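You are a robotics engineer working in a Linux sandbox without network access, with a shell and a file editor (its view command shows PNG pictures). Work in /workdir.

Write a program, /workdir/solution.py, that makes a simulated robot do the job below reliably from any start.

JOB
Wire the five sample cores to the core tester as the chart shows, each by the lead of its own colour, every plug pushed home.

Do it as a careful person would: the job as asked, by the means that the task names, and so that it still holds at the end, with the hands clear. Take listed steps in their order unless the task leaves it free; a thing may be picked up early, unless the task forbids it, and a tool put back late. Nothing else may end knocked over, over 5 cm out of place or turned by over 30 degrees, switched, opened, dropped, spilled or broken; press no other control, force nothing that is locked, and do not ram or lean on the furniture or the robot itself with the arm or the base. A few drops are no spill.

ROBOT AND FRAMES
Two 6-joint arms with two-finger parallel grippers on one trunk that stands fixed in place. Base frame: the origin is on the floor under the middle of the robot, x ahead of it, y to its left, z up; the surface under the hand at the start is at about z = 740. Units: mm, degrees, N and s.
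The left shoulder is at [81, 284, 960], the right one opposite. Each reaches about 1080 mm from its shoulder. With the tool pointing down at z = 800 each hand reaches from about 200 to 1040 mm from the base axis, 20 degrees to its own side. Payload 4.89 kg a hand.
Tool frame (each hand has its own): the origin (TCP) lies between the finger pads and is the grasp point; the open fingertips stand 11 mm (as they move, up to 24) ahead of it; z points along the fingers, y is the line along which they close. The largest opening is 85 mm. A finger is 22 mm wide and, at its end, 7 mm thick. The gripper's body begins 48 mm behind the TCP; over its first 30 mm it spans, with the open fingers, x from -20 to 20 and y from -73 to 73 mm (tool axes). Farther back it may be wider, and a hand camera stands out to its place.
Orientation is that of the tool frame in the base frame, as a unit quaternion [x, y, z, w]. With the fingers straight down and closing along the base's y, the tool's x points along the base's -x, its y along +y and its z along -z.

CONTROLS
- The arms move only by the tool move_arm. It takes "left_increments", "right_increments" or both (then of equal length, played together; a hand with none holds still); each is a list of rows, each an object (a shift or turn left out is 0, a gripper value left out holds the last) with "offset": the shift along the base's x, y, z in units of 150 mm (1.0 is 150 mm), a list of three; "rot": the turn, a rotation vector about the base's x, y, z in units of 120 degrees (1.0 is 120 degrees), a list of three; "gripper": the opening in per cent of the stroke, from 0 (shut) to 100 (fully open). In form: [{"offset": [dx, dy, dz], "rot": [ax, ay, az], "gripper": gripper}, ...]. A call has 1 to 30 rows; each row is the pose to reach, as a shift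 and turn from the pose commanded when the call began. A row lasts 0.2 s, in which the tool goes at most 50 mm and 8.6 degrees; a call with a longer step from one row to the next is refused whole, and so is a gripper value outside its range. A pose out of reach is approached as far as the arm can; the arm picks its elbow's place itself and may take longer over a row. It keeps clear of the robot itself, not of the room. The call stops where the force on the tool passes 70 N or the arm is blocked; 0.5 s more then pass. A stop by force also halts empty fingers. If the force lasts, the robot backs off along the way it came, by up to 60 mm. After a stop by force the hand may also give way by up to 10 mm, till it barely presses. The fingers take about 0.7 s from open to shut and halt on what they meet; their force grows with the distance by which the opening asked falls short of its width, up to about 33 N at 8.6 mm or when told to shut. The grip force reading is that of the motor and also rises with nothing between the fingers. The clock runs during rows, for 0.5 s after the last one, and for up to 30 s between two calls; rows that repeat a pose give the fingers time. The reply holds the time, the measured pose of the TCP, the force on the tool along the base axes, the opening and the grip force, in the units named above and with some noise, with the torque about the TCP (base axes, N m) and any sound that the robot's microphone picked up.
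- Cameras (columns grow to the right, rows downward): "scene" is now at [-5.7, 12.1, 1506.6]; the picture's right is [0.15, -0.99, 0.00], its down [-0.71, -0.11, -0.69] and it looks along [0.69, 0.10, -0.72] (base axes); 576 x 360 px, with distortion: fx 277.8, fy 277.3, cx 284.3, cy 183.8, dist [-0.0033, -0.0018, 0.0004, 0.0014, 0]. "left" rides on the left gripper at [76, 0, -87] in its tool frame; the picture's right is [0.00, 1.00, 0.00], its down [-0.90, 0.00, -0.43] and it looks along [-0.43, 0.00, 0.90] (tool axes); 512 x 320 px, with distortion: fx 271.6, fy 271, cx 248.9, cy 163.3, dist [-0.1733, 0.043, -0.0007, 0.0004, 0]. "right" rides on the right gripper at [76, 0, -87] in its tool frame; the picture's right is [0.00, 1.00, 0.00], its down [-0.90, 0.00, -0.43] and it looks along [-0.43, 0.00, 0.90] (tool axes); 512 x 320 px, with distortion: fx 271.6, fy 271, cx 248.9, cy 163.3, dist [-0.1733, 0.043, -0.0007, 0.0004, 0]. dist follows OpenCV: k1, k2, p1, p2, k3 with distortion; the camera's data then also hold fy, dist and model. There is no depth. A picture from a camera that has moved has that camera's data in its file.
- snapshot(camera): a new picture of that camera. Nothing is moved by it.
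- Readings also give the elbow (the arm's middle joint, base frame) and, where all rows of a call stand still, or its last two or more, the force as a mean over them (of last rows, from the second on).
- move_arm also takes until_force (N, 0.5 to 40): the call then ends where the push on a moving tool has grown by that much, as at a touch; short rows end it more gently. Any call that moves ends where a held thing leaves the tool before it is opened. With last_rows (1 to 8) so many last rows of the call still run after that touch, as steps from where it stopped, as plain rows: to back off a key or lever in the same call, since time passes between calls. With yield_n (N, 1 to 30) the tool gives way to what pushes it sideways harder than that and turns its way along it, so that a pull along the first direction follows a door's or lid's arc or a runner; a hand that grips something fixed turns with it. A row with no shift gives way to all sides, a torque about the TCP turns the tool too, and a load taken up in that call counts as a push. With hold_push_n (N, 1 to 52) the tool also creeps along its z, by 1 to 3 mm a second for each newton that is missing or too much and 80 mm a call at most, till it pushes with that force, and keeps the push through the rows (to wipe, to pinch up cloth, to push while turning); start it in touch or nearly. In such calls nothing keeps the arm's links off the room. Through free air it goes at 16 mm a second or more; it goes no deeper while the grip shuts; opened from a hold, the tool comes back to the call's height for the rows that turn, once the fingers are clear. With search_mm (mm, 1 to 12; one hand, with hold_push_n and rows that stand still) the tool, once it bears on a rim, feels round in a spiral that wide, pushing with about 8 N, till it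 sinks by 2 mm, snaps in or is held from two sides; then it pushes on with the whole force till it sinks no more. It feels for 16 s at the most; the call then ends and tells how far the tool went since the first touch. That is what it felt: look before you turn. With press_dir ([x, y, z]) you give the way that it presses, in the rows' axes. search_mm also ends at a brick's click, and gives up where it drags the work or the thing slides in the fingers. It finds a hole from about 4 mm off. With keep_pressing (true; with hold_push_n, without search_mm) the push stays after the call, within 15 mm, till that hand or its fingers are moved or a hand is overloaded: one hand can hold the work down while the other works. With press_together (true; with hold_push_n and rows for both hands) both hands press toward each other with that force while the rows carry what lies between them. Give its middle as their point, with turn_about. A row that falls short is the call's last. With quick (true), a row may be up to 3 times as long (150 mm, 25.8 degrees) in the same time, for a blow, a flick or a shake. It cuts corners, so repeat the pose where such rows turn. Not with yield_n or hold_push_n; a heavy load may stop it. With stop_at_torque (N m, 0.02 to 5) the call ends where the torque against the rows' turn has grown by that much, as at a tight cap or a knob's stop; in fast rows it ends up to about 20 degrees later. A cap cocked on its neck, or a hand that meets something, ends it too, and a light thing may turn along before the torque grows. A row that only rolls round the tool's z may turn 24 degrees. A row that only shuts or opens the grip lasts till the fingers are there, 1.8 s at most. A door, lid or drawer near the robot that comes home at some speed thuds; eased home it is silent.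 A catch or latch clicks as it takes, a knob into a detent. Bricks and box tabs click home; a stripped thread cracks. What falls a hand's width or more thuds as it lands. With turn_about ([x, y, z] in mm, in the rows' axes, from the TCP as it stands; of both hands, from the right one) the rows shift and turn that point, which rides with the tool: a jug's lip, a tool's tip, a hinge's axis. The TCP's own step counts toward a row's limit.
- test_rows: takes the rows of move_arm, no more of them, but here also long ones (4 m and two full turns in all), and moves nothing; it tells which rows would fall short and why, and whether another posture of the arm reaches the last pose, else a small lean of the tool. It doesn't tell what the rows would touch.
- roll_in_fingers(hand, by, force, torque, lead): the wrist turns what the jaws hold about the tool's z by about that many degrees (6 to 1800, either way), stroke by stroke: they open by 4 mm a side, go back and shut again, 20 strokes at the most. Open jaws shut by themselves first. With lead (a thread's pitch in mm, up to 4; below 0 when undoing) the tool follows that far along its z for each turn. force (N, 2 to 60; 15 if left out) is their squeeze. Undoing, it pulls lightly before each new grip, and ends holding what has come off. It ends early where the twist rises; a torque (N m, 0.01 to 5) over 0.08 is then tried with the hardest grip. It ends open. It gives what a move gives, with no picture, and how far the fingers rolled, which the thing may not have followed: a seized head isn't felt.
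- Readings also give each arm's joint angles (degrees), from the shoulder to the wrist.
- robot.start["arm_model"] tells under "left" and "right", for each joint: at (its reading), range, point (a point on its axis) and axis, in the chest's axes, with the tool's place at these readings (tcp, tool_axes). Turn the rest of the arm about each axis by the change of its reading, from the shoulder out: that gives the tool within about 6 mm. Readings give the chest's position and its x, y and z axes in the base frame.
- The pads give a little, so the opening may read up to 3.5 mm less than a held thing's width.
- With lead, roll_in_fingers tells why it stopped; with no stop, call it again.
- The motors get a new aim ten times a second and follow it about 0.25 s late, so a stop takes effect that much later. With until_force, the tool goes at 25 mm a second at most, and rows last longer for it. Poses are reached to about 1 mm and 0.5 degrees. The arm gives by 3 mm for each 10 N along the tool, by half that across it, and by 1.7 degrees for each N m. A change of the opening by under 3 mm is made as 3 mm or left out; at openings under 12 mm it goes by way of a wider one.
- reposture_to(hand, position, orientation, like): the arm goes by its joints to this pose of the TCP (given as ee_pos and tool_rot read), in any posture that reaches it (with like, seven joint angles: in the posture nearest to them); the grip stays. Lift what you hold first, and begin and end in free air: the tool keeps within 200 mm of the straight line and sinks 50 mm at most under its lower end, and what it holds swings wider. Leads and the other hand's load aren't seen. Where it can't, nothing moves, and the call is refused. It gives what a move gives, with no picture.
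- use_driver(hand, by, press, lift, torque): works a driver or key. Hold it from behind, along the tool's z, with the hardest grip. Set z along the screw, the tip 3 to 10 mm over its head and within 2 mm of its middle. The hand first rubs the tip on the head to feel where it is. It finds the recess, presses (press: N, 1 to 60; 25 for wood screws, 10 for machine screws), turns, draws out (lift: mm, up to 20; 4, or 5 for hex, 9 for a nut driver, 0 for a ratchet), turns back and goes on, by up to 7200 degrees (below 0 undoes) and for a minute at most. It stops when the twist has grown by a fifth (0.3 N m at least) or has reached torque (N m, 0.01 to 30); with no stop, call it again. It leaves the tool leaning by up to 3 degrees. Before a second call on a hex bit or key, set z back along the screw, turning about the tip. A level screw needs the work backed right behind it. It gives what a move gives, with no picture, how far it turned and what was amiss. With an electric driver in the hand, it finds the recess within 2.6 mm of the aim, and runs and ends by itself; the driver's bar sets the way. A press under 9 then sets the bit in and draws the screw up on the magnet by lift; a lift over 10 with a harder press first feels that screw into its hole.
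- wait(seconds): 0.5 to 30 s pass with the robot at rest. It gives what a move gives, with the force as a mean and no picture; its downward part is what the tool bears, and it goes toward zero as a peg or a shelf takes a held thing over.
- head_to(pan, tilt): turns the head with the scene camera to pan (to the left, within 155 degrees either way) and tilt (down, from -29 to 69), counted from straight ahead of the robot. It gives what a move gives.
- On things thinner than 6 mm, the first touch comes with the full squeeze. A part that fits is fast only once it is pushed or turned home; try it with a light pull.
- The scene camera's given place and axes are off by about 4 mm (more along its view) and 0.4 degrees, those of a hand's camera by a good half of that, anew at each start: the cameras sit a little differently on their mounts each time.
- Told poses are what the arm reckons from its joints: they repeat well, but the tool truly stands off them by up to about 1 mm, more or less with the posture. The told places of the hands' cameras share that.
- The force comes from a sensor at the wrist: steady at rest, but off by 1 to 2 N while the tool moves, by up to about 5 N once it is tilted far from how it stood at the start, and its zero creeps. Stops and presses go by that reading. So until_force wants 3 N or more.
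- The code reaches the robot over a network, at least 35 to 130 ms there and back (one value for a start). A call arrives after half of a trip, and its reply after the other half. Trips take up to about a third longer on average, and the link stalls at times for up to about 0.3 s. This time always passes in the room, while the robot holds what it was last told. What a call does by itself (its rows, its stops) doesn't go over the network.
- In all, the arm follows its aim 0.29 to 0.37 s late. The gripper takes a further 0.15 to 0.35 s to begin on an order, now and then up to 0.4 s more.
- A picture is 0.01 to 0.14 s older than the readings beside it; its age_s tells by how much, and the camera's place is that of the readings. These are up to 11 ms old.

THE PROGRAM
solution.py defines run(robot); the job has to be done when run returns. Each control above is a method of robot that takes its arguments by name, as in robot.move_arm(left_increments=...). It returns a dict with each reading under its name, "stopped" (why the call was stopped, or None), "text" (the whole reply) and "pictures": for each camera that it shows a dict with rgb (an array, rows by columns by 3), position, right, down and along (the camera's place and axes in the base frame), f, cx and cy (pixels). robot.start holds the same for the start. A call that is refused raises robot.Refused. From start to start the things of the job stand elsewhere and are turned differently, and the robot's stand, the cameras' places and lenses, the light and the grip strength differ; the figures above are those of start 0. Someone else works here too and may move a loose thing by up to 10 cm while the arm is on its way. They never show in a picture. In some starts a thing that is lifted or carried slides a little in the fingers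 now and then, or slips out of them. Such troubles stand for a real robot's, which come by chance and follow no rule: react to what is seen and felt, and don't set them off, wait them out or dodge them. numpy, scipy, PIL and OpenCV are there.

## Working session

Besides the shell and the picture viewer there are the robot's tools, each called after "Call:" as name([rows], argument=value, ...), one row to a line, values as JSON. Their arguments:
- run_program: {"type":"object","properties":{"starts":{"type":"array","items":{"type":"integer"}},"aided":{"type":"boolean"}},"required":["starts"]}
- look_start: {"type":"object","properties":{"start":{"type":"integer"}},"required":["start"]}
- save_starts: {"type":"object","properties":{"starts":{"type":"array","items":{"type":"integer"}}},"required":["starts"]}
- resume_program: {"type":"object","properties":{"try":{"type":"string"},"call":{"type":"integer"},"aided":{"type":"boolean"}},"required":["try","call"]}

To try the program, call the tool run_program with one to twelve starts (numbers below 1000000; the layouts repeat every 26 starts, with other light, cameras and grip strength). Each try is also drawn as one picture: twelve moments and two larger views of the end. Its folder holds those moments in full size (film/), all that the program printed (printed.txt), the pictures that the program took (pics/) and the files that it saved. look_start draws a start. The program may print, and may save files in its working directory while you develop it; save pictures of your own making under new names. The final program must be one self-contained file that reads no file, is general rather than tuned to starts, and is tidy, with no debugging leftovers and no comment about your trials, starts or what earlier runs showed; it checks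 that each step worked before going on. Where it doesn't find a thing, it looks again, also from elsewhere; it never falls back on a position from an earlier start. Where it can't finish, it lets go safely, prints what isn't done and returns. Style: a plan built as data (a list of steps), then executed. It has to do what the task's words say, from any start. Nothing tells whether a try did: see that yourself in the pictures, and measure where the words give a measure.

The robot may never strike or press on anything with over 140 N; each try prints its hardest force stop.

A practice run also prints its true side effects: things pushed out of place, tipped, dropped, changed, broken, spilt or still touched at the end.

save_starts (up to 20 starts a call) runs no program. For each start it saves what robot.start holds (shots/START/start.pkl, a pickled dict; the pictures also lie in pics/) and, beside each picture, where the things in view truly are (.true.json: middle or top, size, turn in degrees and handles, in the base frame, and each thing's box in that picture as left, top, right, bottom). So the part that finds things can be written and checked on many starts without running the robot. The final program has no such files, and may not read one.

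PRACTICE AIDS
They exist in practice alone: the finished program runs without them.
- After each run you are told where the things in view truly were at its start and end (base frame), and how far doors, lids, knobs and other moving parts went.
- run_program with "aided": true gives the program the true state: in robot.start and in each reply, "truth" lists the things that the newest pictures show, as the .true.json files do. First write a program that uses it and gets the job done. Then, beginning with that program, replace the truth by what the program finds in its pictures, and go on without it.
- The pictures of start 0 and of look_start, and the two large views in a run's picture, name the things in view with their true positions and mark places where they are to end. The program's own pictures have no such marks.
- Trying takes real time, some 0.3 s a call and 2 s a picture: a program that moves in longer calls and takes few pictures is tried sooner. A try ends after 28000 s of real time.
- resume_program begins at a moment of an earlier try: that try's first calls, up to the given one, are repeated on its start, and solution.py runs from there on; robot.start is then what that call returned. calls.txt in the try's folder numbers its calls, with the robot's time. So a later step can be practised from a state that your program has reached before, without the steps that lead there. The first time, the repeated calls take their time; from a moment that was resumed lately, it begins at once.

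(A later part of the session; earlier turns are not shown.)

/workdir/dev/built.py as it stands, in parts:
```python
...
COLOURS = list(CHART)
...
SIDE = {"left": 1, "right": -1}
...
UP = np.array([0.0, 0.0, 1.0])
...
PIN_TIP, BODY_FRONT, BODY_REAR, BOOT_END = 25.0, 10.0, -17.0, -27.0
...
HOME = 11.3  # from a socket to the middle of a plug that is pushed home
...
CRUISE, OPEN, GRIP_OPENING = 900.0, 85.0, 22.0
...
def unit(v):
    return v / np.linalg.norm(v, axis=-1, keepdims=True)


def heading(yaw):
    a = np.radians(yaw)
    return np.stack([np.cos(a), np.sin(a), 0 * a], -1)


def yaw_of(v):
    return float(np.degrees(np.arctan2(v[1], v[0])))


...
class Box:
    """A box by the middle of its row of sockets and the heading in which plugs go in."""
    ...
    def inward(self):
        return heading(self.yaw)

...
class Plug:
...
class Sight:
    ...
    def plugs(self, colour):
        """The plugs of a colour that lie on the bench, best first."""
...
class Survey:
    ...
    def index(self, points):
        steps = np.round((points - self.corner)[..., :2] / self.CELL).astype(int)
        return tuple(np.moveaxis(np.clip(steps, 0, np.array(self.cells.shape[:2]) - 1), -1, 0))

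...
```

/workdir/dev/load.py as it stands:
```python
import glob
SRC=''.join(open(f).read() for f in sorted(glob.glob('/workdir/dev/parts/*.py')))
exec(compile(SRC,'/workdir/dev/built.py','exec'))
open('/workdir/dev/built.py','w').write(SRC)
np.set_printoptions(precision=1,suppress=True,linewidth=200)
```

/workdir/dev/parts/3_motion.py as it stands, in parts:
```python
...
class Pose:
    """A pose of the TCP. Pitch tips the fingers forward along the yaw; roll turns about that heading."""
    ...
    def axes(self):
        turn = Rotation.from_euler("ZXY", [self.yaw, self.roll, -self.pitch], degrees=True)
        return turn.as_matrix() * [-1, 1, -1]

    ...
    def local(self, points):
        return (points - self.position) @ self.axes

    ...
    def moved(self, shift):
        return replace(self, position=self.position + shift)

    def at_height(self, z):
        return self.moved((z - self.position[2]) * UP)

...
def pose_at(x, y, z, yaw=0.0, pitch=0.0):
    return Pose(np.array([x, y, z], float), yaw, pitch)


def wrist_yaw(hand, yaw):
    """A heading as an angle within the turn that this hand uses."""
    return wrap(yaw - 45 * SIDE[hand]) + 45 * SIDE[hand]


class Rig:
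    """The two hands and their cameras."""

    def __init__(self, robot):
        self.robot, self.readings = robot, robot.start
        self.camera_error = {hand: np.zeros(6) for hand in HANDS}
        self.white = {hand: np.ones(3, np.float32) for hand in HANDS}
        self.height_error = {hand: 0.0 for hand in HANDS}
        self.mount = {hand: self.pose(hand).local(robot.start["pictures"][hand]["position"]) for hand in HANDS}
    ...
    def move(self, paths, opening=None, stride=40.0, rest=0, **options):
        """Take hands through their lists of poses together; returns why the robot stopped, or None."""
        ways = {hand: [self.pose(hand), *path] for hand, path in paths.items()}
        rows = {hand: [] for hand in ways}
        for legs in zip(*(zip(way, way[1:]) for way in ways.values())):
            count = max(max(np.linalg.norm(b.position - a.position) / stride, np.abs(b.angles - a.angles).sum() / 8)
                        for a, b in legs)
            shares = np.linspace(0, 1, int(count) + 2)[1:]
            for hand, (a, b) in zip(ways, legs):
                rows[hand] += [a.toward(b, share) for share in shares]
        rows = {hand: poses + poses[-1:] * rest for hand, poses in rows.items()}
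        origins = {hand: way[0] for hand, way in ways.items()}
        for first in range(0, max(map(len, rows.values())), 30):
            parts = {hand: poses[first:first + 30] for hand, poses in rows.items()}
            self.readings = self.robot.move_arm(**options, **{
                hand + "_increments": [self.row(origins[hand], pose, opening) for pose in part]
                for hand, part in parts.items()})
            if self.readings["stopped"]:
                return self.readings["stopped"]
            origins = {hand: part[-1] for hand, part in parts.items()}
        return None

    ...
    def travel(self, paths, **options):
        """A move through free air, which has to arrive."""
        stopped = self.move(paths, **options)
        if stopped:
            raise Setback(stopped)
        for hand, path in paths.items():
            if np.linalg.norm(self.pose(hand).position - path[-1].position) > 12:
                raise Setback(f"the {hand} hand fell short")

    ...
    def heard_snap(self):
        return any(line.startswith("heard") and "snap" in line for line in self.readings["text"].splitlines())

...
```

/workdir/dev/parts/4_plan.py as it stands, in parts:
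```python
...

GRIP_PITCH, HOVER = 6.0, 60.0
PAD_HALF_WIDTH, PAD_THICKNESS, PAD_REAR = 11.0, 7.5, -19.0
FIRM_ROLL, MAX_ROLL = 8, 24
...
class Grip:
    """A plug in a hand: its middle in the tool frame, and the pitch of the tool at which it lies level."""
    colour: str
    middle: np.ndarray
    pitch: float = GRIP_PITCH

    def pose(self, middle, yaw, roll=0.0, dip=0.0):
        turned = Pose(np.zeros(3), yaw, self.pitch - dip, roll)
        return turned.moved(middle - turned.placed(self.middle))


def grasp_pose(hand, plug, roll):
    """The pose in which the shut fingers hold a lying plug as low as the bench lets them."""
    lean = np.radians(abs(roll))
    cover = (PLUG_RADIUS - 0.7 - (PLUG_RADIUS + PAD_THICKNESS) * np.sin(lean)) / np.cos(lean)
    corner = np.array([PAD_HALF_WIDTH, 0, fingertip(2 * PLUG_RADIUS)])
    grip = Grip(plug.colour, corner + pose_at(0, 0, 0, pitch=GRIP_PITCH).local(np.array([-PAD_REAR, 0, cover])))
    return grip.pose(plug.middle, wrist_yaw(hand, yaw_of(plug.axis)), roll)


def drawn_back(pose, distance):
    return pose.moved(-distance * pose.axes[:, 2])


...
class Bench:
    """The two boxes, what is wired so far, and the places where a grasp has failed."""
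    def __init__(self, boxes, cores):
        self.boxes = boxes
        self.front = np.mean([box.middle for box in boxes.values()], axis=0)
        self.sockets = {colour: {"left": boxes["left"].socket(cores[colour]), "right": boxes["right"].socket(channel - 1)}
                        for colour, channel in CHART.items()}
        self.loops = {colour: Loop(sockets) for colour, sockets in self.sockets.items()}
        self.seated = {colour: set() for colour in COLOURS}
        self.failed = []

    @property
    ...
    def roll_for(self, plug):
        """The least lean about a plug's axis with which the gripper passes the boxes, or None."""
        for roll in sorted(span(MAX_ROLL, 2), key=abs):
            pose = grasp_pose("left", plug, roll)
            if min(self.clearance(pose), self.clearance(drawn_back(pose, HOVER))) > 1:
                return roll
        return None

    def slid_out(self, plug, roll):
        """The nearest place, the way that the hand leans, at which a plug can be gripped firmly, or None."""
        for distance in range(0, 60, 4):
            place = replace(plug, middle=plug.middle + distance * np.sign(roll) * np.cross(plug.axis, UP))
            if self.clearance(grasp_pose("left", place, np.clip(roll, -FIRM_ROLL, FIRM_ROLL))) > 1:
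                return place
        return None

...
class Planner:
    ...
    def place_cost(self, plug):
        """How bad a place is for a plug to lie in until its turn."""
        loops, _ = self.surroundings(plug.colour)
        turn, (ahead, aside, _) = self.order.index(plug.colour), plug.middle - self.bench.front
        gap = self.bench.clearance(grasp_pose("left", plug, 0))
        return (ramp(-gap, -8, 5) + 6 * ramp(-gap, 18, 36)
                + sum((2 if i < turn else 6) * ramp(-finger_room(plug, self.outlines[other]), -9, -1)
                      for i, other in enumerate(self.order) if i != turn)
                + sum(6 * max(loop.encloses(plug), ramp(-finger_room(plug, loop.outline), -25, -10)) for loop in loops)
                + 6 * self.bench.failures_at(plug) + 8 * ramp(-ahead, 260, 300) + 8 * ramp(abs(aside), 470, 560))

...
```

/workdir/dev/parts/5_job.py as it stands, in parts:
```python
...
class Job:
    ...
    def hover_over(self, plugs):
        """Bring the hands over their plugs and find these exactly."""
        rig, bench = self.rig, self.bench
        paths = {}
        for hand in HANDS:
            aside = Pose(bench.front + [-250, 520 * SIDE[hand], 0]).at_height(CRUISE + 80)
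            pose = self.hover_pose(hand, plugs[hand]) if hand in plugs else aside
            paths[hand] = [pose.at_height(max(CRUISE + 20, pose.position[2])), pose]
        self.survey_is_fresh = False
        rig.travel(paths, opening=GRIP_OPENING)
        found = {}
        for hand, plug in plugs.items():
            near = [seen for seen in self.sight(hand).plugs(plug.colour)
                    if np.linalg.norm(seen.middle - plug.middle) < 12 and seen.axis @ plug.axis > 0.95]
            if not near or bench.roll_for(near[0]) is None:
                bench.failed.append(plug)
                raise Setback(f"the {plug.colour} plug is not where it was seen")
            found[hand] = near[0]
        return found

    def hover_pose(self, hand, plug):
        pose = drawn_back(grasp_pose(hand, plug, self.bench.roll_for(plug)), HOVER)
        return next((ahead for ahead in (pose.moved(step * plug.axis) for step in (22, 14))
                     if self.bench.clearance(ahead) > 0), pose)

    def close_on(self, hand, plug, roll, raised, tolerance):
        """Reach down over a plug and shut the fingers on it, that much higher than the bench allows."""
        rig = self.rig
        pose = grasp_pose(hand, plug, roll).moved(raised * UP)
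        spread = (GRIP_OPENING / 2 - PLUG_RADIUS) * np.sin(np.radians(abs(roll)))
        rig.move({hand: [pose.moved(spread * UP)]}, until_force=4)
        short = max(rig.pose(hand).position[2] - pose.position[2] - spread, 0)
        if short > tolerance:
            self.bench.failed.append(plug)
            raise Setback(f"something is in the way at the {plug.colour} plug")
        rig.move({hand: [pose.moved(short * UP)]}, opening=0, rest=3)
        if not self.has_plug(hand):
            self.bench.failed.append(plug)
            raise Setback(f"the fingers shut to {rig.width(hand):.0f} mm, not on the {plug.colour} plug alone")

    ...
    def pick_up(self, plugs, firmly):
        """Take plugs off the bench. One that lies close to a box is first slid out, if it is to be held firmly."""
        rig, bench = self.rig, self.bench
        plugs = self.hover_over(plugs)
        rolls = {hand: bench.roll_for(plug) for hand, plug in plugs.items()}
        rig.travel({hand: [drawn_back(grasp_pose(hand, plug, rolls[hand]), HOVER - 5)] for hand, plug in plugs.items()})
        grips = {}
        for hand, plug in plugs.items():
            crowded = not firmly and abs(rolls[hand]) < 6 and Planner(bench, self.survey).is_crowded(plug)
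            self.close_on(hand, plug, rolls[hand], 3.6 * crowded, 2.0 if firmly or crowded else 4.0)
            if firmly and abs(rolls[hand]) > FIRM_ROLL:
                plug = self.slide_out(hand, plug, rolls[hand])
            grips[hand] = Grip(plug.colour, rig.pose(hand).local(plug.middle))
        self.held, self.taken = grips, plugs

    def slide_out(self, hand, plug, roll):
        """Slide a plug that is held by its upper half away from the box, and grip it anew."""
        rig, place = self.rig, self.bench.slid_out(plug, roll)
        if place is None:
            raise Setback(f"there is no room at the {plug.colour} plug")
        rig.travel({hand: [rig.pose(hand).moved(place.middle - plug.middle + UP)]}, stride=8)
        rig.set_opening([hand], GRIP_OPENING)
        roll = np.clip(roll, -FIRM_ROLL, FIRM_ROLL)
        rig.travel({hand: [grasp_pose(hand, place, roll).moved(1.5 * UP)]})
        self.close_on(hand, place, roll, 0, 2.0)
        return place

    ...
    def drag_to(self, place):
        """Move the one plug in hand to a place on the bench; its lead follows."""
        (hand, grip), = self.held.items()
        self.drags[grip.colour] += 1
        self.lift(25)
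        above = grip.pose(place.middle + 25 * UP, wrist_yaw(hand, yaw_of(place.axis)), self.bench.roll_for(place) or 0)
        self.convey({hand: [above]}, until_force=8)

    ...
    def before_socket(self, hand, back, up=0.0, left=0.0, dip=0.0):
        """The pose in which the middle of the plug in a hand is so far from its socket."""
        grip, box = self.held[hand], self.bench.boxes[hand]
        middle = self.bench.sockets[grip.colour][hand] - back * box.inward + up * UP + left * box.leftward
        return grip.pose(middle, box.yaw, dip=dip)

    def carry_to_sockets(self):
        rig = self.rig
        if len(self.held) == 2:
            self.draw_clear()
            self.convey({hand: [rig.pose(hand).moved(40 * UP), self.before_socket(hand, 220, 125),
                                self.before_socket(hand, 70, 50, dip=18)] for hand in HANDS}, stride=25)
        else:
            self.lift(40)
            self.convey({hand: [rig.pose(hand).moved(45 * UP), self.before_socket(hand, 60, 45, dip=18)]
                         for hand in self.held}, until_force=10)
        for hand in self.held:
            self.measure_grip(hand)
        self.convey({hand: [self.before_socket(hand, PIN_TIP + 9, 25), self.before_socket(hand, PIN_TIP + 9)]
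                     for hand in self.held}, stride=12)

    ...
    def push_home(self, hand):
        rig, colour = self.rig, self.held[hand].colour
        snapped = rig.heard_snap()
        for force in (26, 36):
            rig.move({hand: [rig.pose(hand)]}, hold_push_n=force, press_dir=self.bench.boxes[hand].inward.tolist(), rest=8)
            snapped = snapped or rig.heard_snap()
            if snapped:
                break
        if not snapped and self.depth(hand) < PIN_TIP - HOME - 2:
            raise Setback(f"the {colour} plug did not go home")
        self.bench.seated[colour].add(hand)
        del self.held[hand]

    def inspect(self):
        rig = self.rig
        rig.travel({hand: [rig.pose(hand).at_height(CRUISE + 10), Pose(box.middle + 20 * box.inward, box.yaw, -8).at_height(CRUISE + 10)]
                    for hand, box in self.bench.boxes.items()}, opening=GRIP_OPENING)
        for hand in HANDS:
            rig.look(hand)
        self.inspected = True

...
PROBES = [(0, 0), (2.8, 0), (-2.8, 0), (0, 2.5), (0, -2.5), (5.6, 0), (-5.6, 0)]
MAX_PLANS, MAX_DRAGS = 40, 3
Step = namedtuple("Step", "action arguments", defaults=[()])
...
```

```bash
cd /workdir; python - <<'E'
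def edit(p,*pairs):
    p='/workdir/dev/parts/'+p; s=open(p).read()
    for a,b in pairs:
        assert a in s,(p,a); s=s.replace(a,b)
    open(p,'w').write(s)
edit('3_motion.py',
('''class Rig:''','''def overreach(hand, pose):
    """By how much the upper arm and forearm would have to stretch beyond their ease to hold a pose."""
    tool = pose.axes[:, 2]
    wrist = pose.position - 242 * tool - [60, 420 * SIDE[hand], 960]
    bearing = yaw_of(wrist) + SIDE[hand] * np.degrees(np.arcsin(min(133 / np.hypot(*wrist[:2]), 1)))
    joint = wrist - 100 * unit(np.cross(tool, heading(bearing + 90)))
    return np.hypot(joint @ heading(bearing), joint[2]) - 810


def within_reach(hand, pose):
    """The pose, drawn toward the shoulder if need be, with its yaw in the wrist's range."""
    toward = unit((np.array([60, 290 * SIDE[hand], 0]) - pose.position) * [1, 1, 0])
    return replace(pose.moved(max(overreach(hand, pose), 0) * 1.1 * toward), yaw=wrist_yaw(hand, pose.yaw))


class Rig:'''),
("ways = {hand: [self.pose(hand), *path] for hand, path in paths.items()}","ways = {hand: [self.pose(hand), *(within_reach(hand, pose) for pose in path)] for hand, path in paths.items()}"),
("self.pose(hand).position - path[-1].position","self.pose(hand).position - within_reach(hand, path[-1]).position"))
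edit('4_plan.py',
('''def grasp_pose(hand, plug, roll):''','''def grasp_pose(plug, roll, pitch):'''),
('''    grip = Grip(plug.colour, corner + pose_at(0, 0, 0, pitch=GRIP_PITCH).local(np.array([-PAD_REAR, 0, cover])))
    return grip.pose(plug.middle, wrist_yaw(hand, yaw_of(plug.axis)), roll)''','''    middle = corner + pose_at(0, 0, 0, pitch=pitch).local(np.array([-PAD_REAR, 0, cover]))
    return Grip(plug.colour, middle, pitch).pose(plug.middle, yaw_of(plug.axis), roll)'''),
("    pitch: float = GRIP_PITCH\n","    pitch: float\n"),
("GRIP_PITCH, HOVER = 6.0, 60.0","HOVER = 60.0"),
('''        self.failed = []
''','''        self.pitches = {colour: self.pitch_for(colour) for colour in COLOURS}
        self.failed = []

    def pitch_for(self, colour):
        """The least pitch of the fingers on a lead's plugs with which both arms reach its sockets."""
        for pitch in range(6, 22, 2):
            homes = {hand: Plug(colour, self.sockets[colour][hand] - HOME * box.inward, box.inward)
                     for hand, box in self.boxes.items()}
            if all(overreach(hand, grasp_pose(plug, 0, pitch)) < 0 for hand, plug in homes.items()):
                break
        return pitch

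    def grasp(self, plug, roll=0):
        return grasp_pose(plug, roll, self.pitches[plug.colour] if abs(roll) <= FIRM_ROLL else 2)
'''),
('grasp_pose("left", plug, roll)','self.grasp(plug, roll)'),
('grasp_pose("left", place, np.clip','self.grasp(place, np.clip'),
('grasp_pose("left", plug, 0)','self.bench.grasp(plug)'))
edit('5_job.py',
("drawn_back(grasp_pose(hand, plug, self.bench.roll_for(plug)), HOVER)","drawn_back(self.bench.grasp(plug, self.bench.roll_for(plug)), HOVER)"),
("def hover_pose(self, hand, plug)","def hover_pose(self, plug)"),("self.hover_pose(hand, plugs[hand])","self.hover_pose(plugs[hand])"),
("pose = grasp_pose(hand, plug, roll).moved(raised * UP)","pose = self.bench.grasp(plug, roll).moved(raised * UP)"),
("        rig.move({hand: [pose.moved(short * UP)]}, opening=0, rest=3)","        settle = short if short > 1.2 else -0.04 * abs(roll)\n        rig.move({hand: [pose.moved(settle * UP)]}, opening=0, rest=3)"),
("drawn_back(grasp_pose(hand, plug, rolls[hand]), HOVER - 5)","drawn_back(bench.grasp(plug, rolls[hand]), HOVER - 5)"),
("grips[hand] = Grip(plug.colour, rig.pose(hand).local(plug.middle))","grips[hand] = Grip(plug.colour, rig.pose(hand).local(plug.middle), rig.pose(hand).pitch)"),
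("grasp_pose(hand, place, roll).moved(1.5 * UP)","self.bench.grasp(place, roll).moved(1.5 * UP)"),
("wrist_yaw(hand, yaw_of(place.axis))","yaw_of(place.axis)"),
("self.before_socket(hand, 70, 50, dip=18)","self.before_socket(hand, 105, 55, dip=14)"),
("self.before_socket(hand, 60, 45, dip=18)","self.before_socket(hand, 70, 45, dip=14)"),
("[self.before_socket(hand, PIN_TIP + 9, 25),","[self.before_socket(hand, PIN_TIP + 9, 30),"),
('''        snapped = rig.heard_snap()
        for force in (26, 36):
            rig.move({hand: [rig.pose(hand)]}, hold_push_n=force, press_dir=self.bench.boxes[hand].inward.tolist(), rest=8)
            snapped = snapped or rig.heard_snap()
            if snapped:
                break
''','''        inward, snapped = self.bench.boxes[hand].inward.tolist(), rig.heard_snap()
        for force in (26, 36):
            rig.move({hand: [rig.pose(hand)]}, hold_push_n=force, press_dir=inward, rest=8)
            snapped = snapped or rig.heard_snap()
            if snapped:
                break
        rig.move({hand: [rig.pose(hand)]}, hold_push_n=3, press_dir=inward, rest=5)
'''),
('''        rig.travel({hand: [rig.pose(hand).at_height(CRUISE + 10), Pose(box.middle + 20 * box.inward, box.yaw, -8).at_height(CRUISE + 10)]
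                    for hand, box in self.bench.boxes.items()}, opening=GRIP_OPENING)''','''        rig.travel({hand: [Pose(box.middle - 15 * box.inward, box.yaw, 4).at_height(CRUISE)]
                    for hand, box in self.bench.boxes.items()}, opening=OPEN)'''),
("MAX_PLANS, MAX_DRAGS = 40, 3","MAX_PLANS, MAX_DRAGS = 24, 3"))
E
cp /dev/null dev/ed.py; cat > dev/ed.py <<'E'
def edit(p,*pairs):
    p='/workdir/dev/parts/'+p; s=open(p).read()
    for a,b in pairs:
        assert a in s,(p,a); s=s.replace(a,b)
    open(p,'w').write(s)
def between(p,a,b,new):
    p='/workdir/dev/parts/'+p; s=open(p).read(); i=s.index(a); j=s.index(b,i) if b else len(s)
    open(p,'w').write(s[:i]+new+s[j:])
E
python tmp/plan26.py | cut -c1-150 | head -8; python - <<'E'
import sys; sys.path.insert(0,'/workdir/dev')
from load import *
for ys in(94,144,194,244,294):
    b=Bench({'left':Box(np.array([874.5,ys,785]),0),'right':Box(np.array([874.5,ys-269,785]),0)},{c:i for i,c in enumerate(['blue','brown','green','black','grey'])}); print(ys,b.pitches)
p=pose_at(852,50,950,0,-8); print(overreach('right',p),overreach('right',within_reach('right',p)),within_reach('right',p))
E
```

```text
0 blac brow blue grey gree []   0.0
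1 blac gree blue brow grey ['blue-r r0 [-54 -54]']   0.8
2 blac blue brow grey gree []   0.0
3 grey blac blue brow gree ['grey-r r0 [-52 -51]']   0.6
4 blac blue brow grey gree []   0.0
5 gree grey blac brow blue ['green-l r0 [ 34 107]', 'green-l r0 [-60   0]', 'black-r r8 [-152 -125]', 'green-l r0 [-24   0]', 'green-l r0 [-12 -13]', 
6 brow blac grey blue gree ['black-l r0 [ 0 60]', 'grey-l r0 [-4 68]']   1.1
7 blac brow grey gree blue ['black-r r0 [-150 -131]', 'brown-l r0 [-16  13]', 'green-r r0 [24  1]']   1.9
94 {'brown': 6, 'black': 6, 'grey': 6, 'blue': 6, 'green': 6}
144 {'brown': 6, 'black': 6, 'grey': 6, 'blue': 6, 'green': 6}
194 {'brown': 6, 'black': 6, 'grey': 6, 'blue': 6, 'green': 6}
244 {'brown': 6, 'black': 6, 'grey': 6, 'blue': 6, 'green': 6}
294 {'brown': 12, 'black': 6, 'grey': 6, 'blue': 6, 'green': 6}
65.83530035097738 -3.7661190657103134 Pose(position=array([785.5,  21.4, 950. ]), yaw=0, pitch=-8, roll=0.0)
```

Call:
run_program(starts=[12,3,5,7], aided=true)

```text
start 12: the program ran to its end; ended at 903 s after 462 calls; force stops 0; side effects: none; picture: runs/012_start12/film.png
truly, at the start (base frame, mm): grey test lead middle [777.0, 253.0, 743.0]; test plug middle [767.0, 508.0, 746.0], turned -173.0 degrees; test plug middle [837.0, 12.0, 746.0], turned 28.0 degrees; green test lead middle [691.0, 158.0, 743.0]; test plug middle [675.0, 415.0, 746.0], turned 4.0 degrees; test plug middle [704.0, -100.0, 746.0], turned -177.0 degrees; brown test lead middle [751.0, 47.0, 744.0]; test plug middle [714.0, 301.0, 746.0], turned 12.0 degrees; test plug middle [774.0, -209.0, 746.0], turned -176.0 degrees; blue test lead middle [742.0, 129.0, 744.0]; test plug middle [720.0, 386.0, 746.0], turned 5.0 degrees; test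 plug middle [753.0, -129.0, 747.0], turned -154.0 degrees; black test lead middle [770.0, 12.0, 743.0]; test plug middle [830.0, 263.0, 746.0], turned 160.0 degrees; test plug middle [732.0, -243.0, 746.0], turned -6.0 degrees
truly, at the end (base frame, mm): grey test lead middle [735.0, 128.0, 758.0]; test plug middle [863.0, 211.0, 785.0], turned 90.0 degrees; test plug middle [863.0, 25.0, 785.0], turned 90.0 degrees; green test lead middle [746.0, 153.0, 764.0]; test plug middle [785.0, -69.0, 750.0], turned 175.0 degrees; brown test lead middle [762.0, 188.0, 763.0]; test plug middle [863.0, 109.0, 785.0], turned -89.0 degrees; blue test lead middle [777.0, 183.0, 772.0]; test plug middle [863.0, 379.0, 785.0], turned 91.0 degrees; test plug middle [863.0, -17.0, 785.0], turned 89.0 degrees; black test lead middle [760.0, 166.0, 759.0]; test plug middle [863.0, 67.0, 785.0], turned 175.0 degrees
confirm: the blue lead has moved
confirm: the blue lead has moved
confirm: the blue lead has moved
confirm: the green lead has moved
push_home: the green plug did not go home
feel_for_socket: the green plug did not find its socket
feel_for_socket: the green plug did not find its socket
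feel_for_socket: the green plug did not find its socket
feel_for_socket: the green plug did not find its socket
feel_for_socket: the green plug did not find its socket
feel_for_socket: the green plug did not find its socket
Not wired: green.

start 3: the program ran to its end; ended at 451 s after 243 calls; force stops 0; side effects: none; picture: runs/012_start3/film.png
truly, at the start (base frame, mm): grey test lead middle [795.0, 5.0, 742.0]; test plug middle [862.0, 253.0, 746.0], turned 158.0 degrees; test plug middle [731.0, -244.0, 746.0], turned -13.0 degrees; green test lead middle [630.0, 110.0, 743.0]; test plug middle [610.0, 367.0, 746.0], turned 5.0 degrees; test plug middle [647.0, -147.0, 746.0], turned -177.0 degrees; brown test lead middle [740.0, 205.0, 743.0]; test plug middle [747.0, 463.0, 746.0], turned -1.0 degrees; test plug middle [731.0, -53.0, 746.0], turned 178.0 degrees; blue test lead middle [756.0, 115.0, 743.0]; test plug middle [768.0, 373.0, 746.0], turned -2.0 degrees; test plug middle [743.0, -142.0, 746.0], turned 177.0 degrees; black test lead middle [786.0, 50.0, 743.0]; test plug middle [802.0, 307.0, 746.0], turned -4.0 degrees; test plug middle [778.0, -206.0, 746.0], turned 170.0 degrees
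truly, at the end (base frame, mm): grey test lead middle [735.0, 118.0, 759.0]; test plug middle [863.0, 211.0, 785.0], turned 90.0 degrees; test plug middle [863.0, 25.0, 785.0], turned 89.0 degrees; green test lead middle [762.0, 116.0, 767.0]; test plug middle [863.0, 295.0, 785.0], turned -30.0 degrees; test plug middle [863.0, -59.0, 785.0], turned -115.0 degrees; brown test lead middle [738.0, 215.0, 760.0]; test plug middle [863.0, 337.0, 785.0], turned 47.0 degrees; test plug middle [863.0, 109.0, 785.0], turned -118.0 degrees; blue test lead middle [779.0, 181.0, 774.0]; test plug middle [863.0, 379.0, 785.0], turned 51.0 degrees; test plug middle [863.0, -17.0, 785.0], turned -106.0 degrees; black test lead middle [734.0, 155.0, 758.0]; test plug middle [863.0, 253.0, 785.0], turned -84.0 degrees; test plug middle [863.0, 67.0, 785.0], turned -94.0 degrees
confirm: the brown lead has moved
All five cores are wired.

start 5: the program ran to its end; ended at 444 s after 236 calls; force stops 0; side effects: none; picture: runs/012_start5/film.png
truly, at the start (base frame, mm): grey test lead middle [755.0, -115.0, 743.0]; test plug middle [744.0, 142.0, 746.0], turned 7.0 degrees; test plug middle [754.0, -372.0, 746.0], turned 179.0 degrees; green test lead middle [800.0, 116.0, 743.0]; test plug middle [801.0, 371.0, 746.0], turned 173.0 degrees; test plug middle [855.0, -133.0, 746.0], turned 16.0 degrees; brown test lead middle [689.0, -18.0, 743.0]; test plug middle [636.0, 234.0, 746.0], turned 13.0 degrees; test plug middle [745.0, -269.0, 746.0], turned -173.0 degrees; blue test lead middle [744.0, -36.0, 742.0]; test plug middle [775.0, 217.0, 746.0], turned 164.0 degrees; test plug middle [690.0, -287.0, 746.0], turned 3.0 degrees; black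 test lead middle [823.0, -11.0, 743.0]; test plug middle [836.0, 245.0, 746.0], turned 178.0 degrees; test plug middle [819.0, -268.0, 746.0], turned 2.0 degrees
truly, at the end (base frame, mm): grey test lead middle [733.0, -34.0, 760.0]; test plug middle [863.0, 61.0, 785.0], turned -2.0 degrees; green test lead middle [765.0, -34.0, 759.0]; test plug middle [863.0, 145.0, 785.0], turned 21.0 degrees; test plug middle [863.0, -209.0, 785.0], turned 93.0 degrees; brown test lead middle [737.0, 67.0, 760.0]; test plug middle [863.0, 187.0, 785.0], turned -86.0 degrees; test plug middle [863.0, -41.0, 785.0], turned -93.0 degrees; blue test lead middle [779.0, 31.0, 774.0]; test plug middle [863.0, 229.0, 785.0], turned -77.0 degrees; test plug middle [863.0, -167.0, 785.0], turned 98.0 degrees; black test lead middle [733.0, 3.0, 759.0]; test plug middle [863.0, 103.0, 785.0], turned -88.0 degrees; test plug middle [863.0, -83.0, 785.0], turned -92.0 degrees
All five cores are wired.

start 7: the program ran to its end; ended at 693 s after 384 calls; force stops 0; side effects: none; picture: runs/012_start7/film.png
truly, at the start (base frame, mm): grey test lead middle [631.0, 16.0, 742.0]; test plug middle [620.0, 274.0, 746.0], turned 125.0 degrees; test plug middle [642.0, -241.0, 746.0], turned 5.0 degrees; green test lead middle [675.0, 106.0, 743.0]; test plug middle [643.0, 362.0, 746.0], turned 7.0 degrees; test plug middle [714.0, -149.0, 747.0], turned -155.0 degrees; brown test lead middle [804.0, -79.0, 743.0]; test plug middle [719.0, 164.0, 747.0], turned 12.0 degrees; test plug middle [867.0, -329.0, 746.0], turned -168.0 degrees; blue test lead middle [729.0, 26.0, 742.0]; test plug middle [774.0, 280.0, 746.0], turned 154.0 degrees; test plug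 middle [683.0, -228.0, 746.0], turned -4.0 degrees; black test lead middle [805.0, 65.0, 743.0]; test plug middle [857.0, 317.0, 746.0], turned -9.0 degrees; test plug middle [768.0, -186.0, 746.0], turned -175.0 degrees
truly, at the end (base frame, mm): grey test lead middle [734.0, 14.0, 759.0]; test plug middle [863.0, 111.0, 785.0], turned -68.0 degrees; test plug middle [863.0, -75.0, 785.0], turned -158.0 degrees; green test lead middle [703.0, 110.0, 752.0]; test plug middle [652.0, 360.0, 746.0], turned -166.0 degrees; test plug middle [705.0, -142.0, 747.0], turned -3.0 degrees; brown test lead middle [738.0, 118.0, 759.0]; test plug middle [863.0, 9.0, 785.0], turned -94.0 degrees; blue test lead middle [772.0, 81.0, 772.0]; test plug middle [862.0, 279.0, 785.0], turned -87.0 degrees; test plug middle [862.0, -116.0, 785.0], turned -92.0 degrees; black test lead middle [734.0, 54.0, 758.0]; test plug middle [863.0, 153.0, 785.0], turned 89.0 degrees; test plug middle [863.0, -33.0, 785.0], turned 93.0 degrees
confirm: the green lead has moved
carry_to_sockets: stopped in row 4 (right hand): the force on the tool changed by as much as was asked; the commanded pose now lies on the row's line, as far along as the tool got
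carry_to_sockets: stopped in row 4 (right hand): the force on the tool changed by as much as was asked; the commanded pose now lies on the row's line, as far along as the tool got
carry_to_sockets: stopped in row 4 (right hand): the force on the tool changed by as much as was asked; the commanded pose now lies on the row's line, as far along as the tool got
carry_to_sockets: stopped in row 4 (right hand): the force on the tool changed by as much as was asked; the commanded pose now lies on the row's line, as far along as the tool got
carry_to_sockets: stopped in row 4 (right hand): the force on the tool changed by as much as was asked; the commanded pose now lies on the row's line, as far along as the tool got
carry_to_sockets: stopped in row 4 (right hand): the force on the tool changed by as much as was asked; the commanded pose now lies on the row's line, as far along as the tool got
carry_to_sockets: stopped in row 4 (right hand): the force on the tool changed by as much as was asked; the commanded pose now lies on the row's line, as far along as the tool got
carry_to_sockets: stopped in row 4 (left hand): the force on the tool changed by as much as was asked; the commanded pose now lies on the row's line, as far along as the tool got
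carry_to_sockets: stopped in row 4 (right hand): the force on the tool changed by as much as was asked; the commanded pose now lies on the row's line, as far along as the tool got
carry_to_sockets: stopped in row 4 (right hand): the force on the tool changed by as much as was asked; the commanded pose now lies on the row's line, as far along as the tool got
Not wired: green.
```

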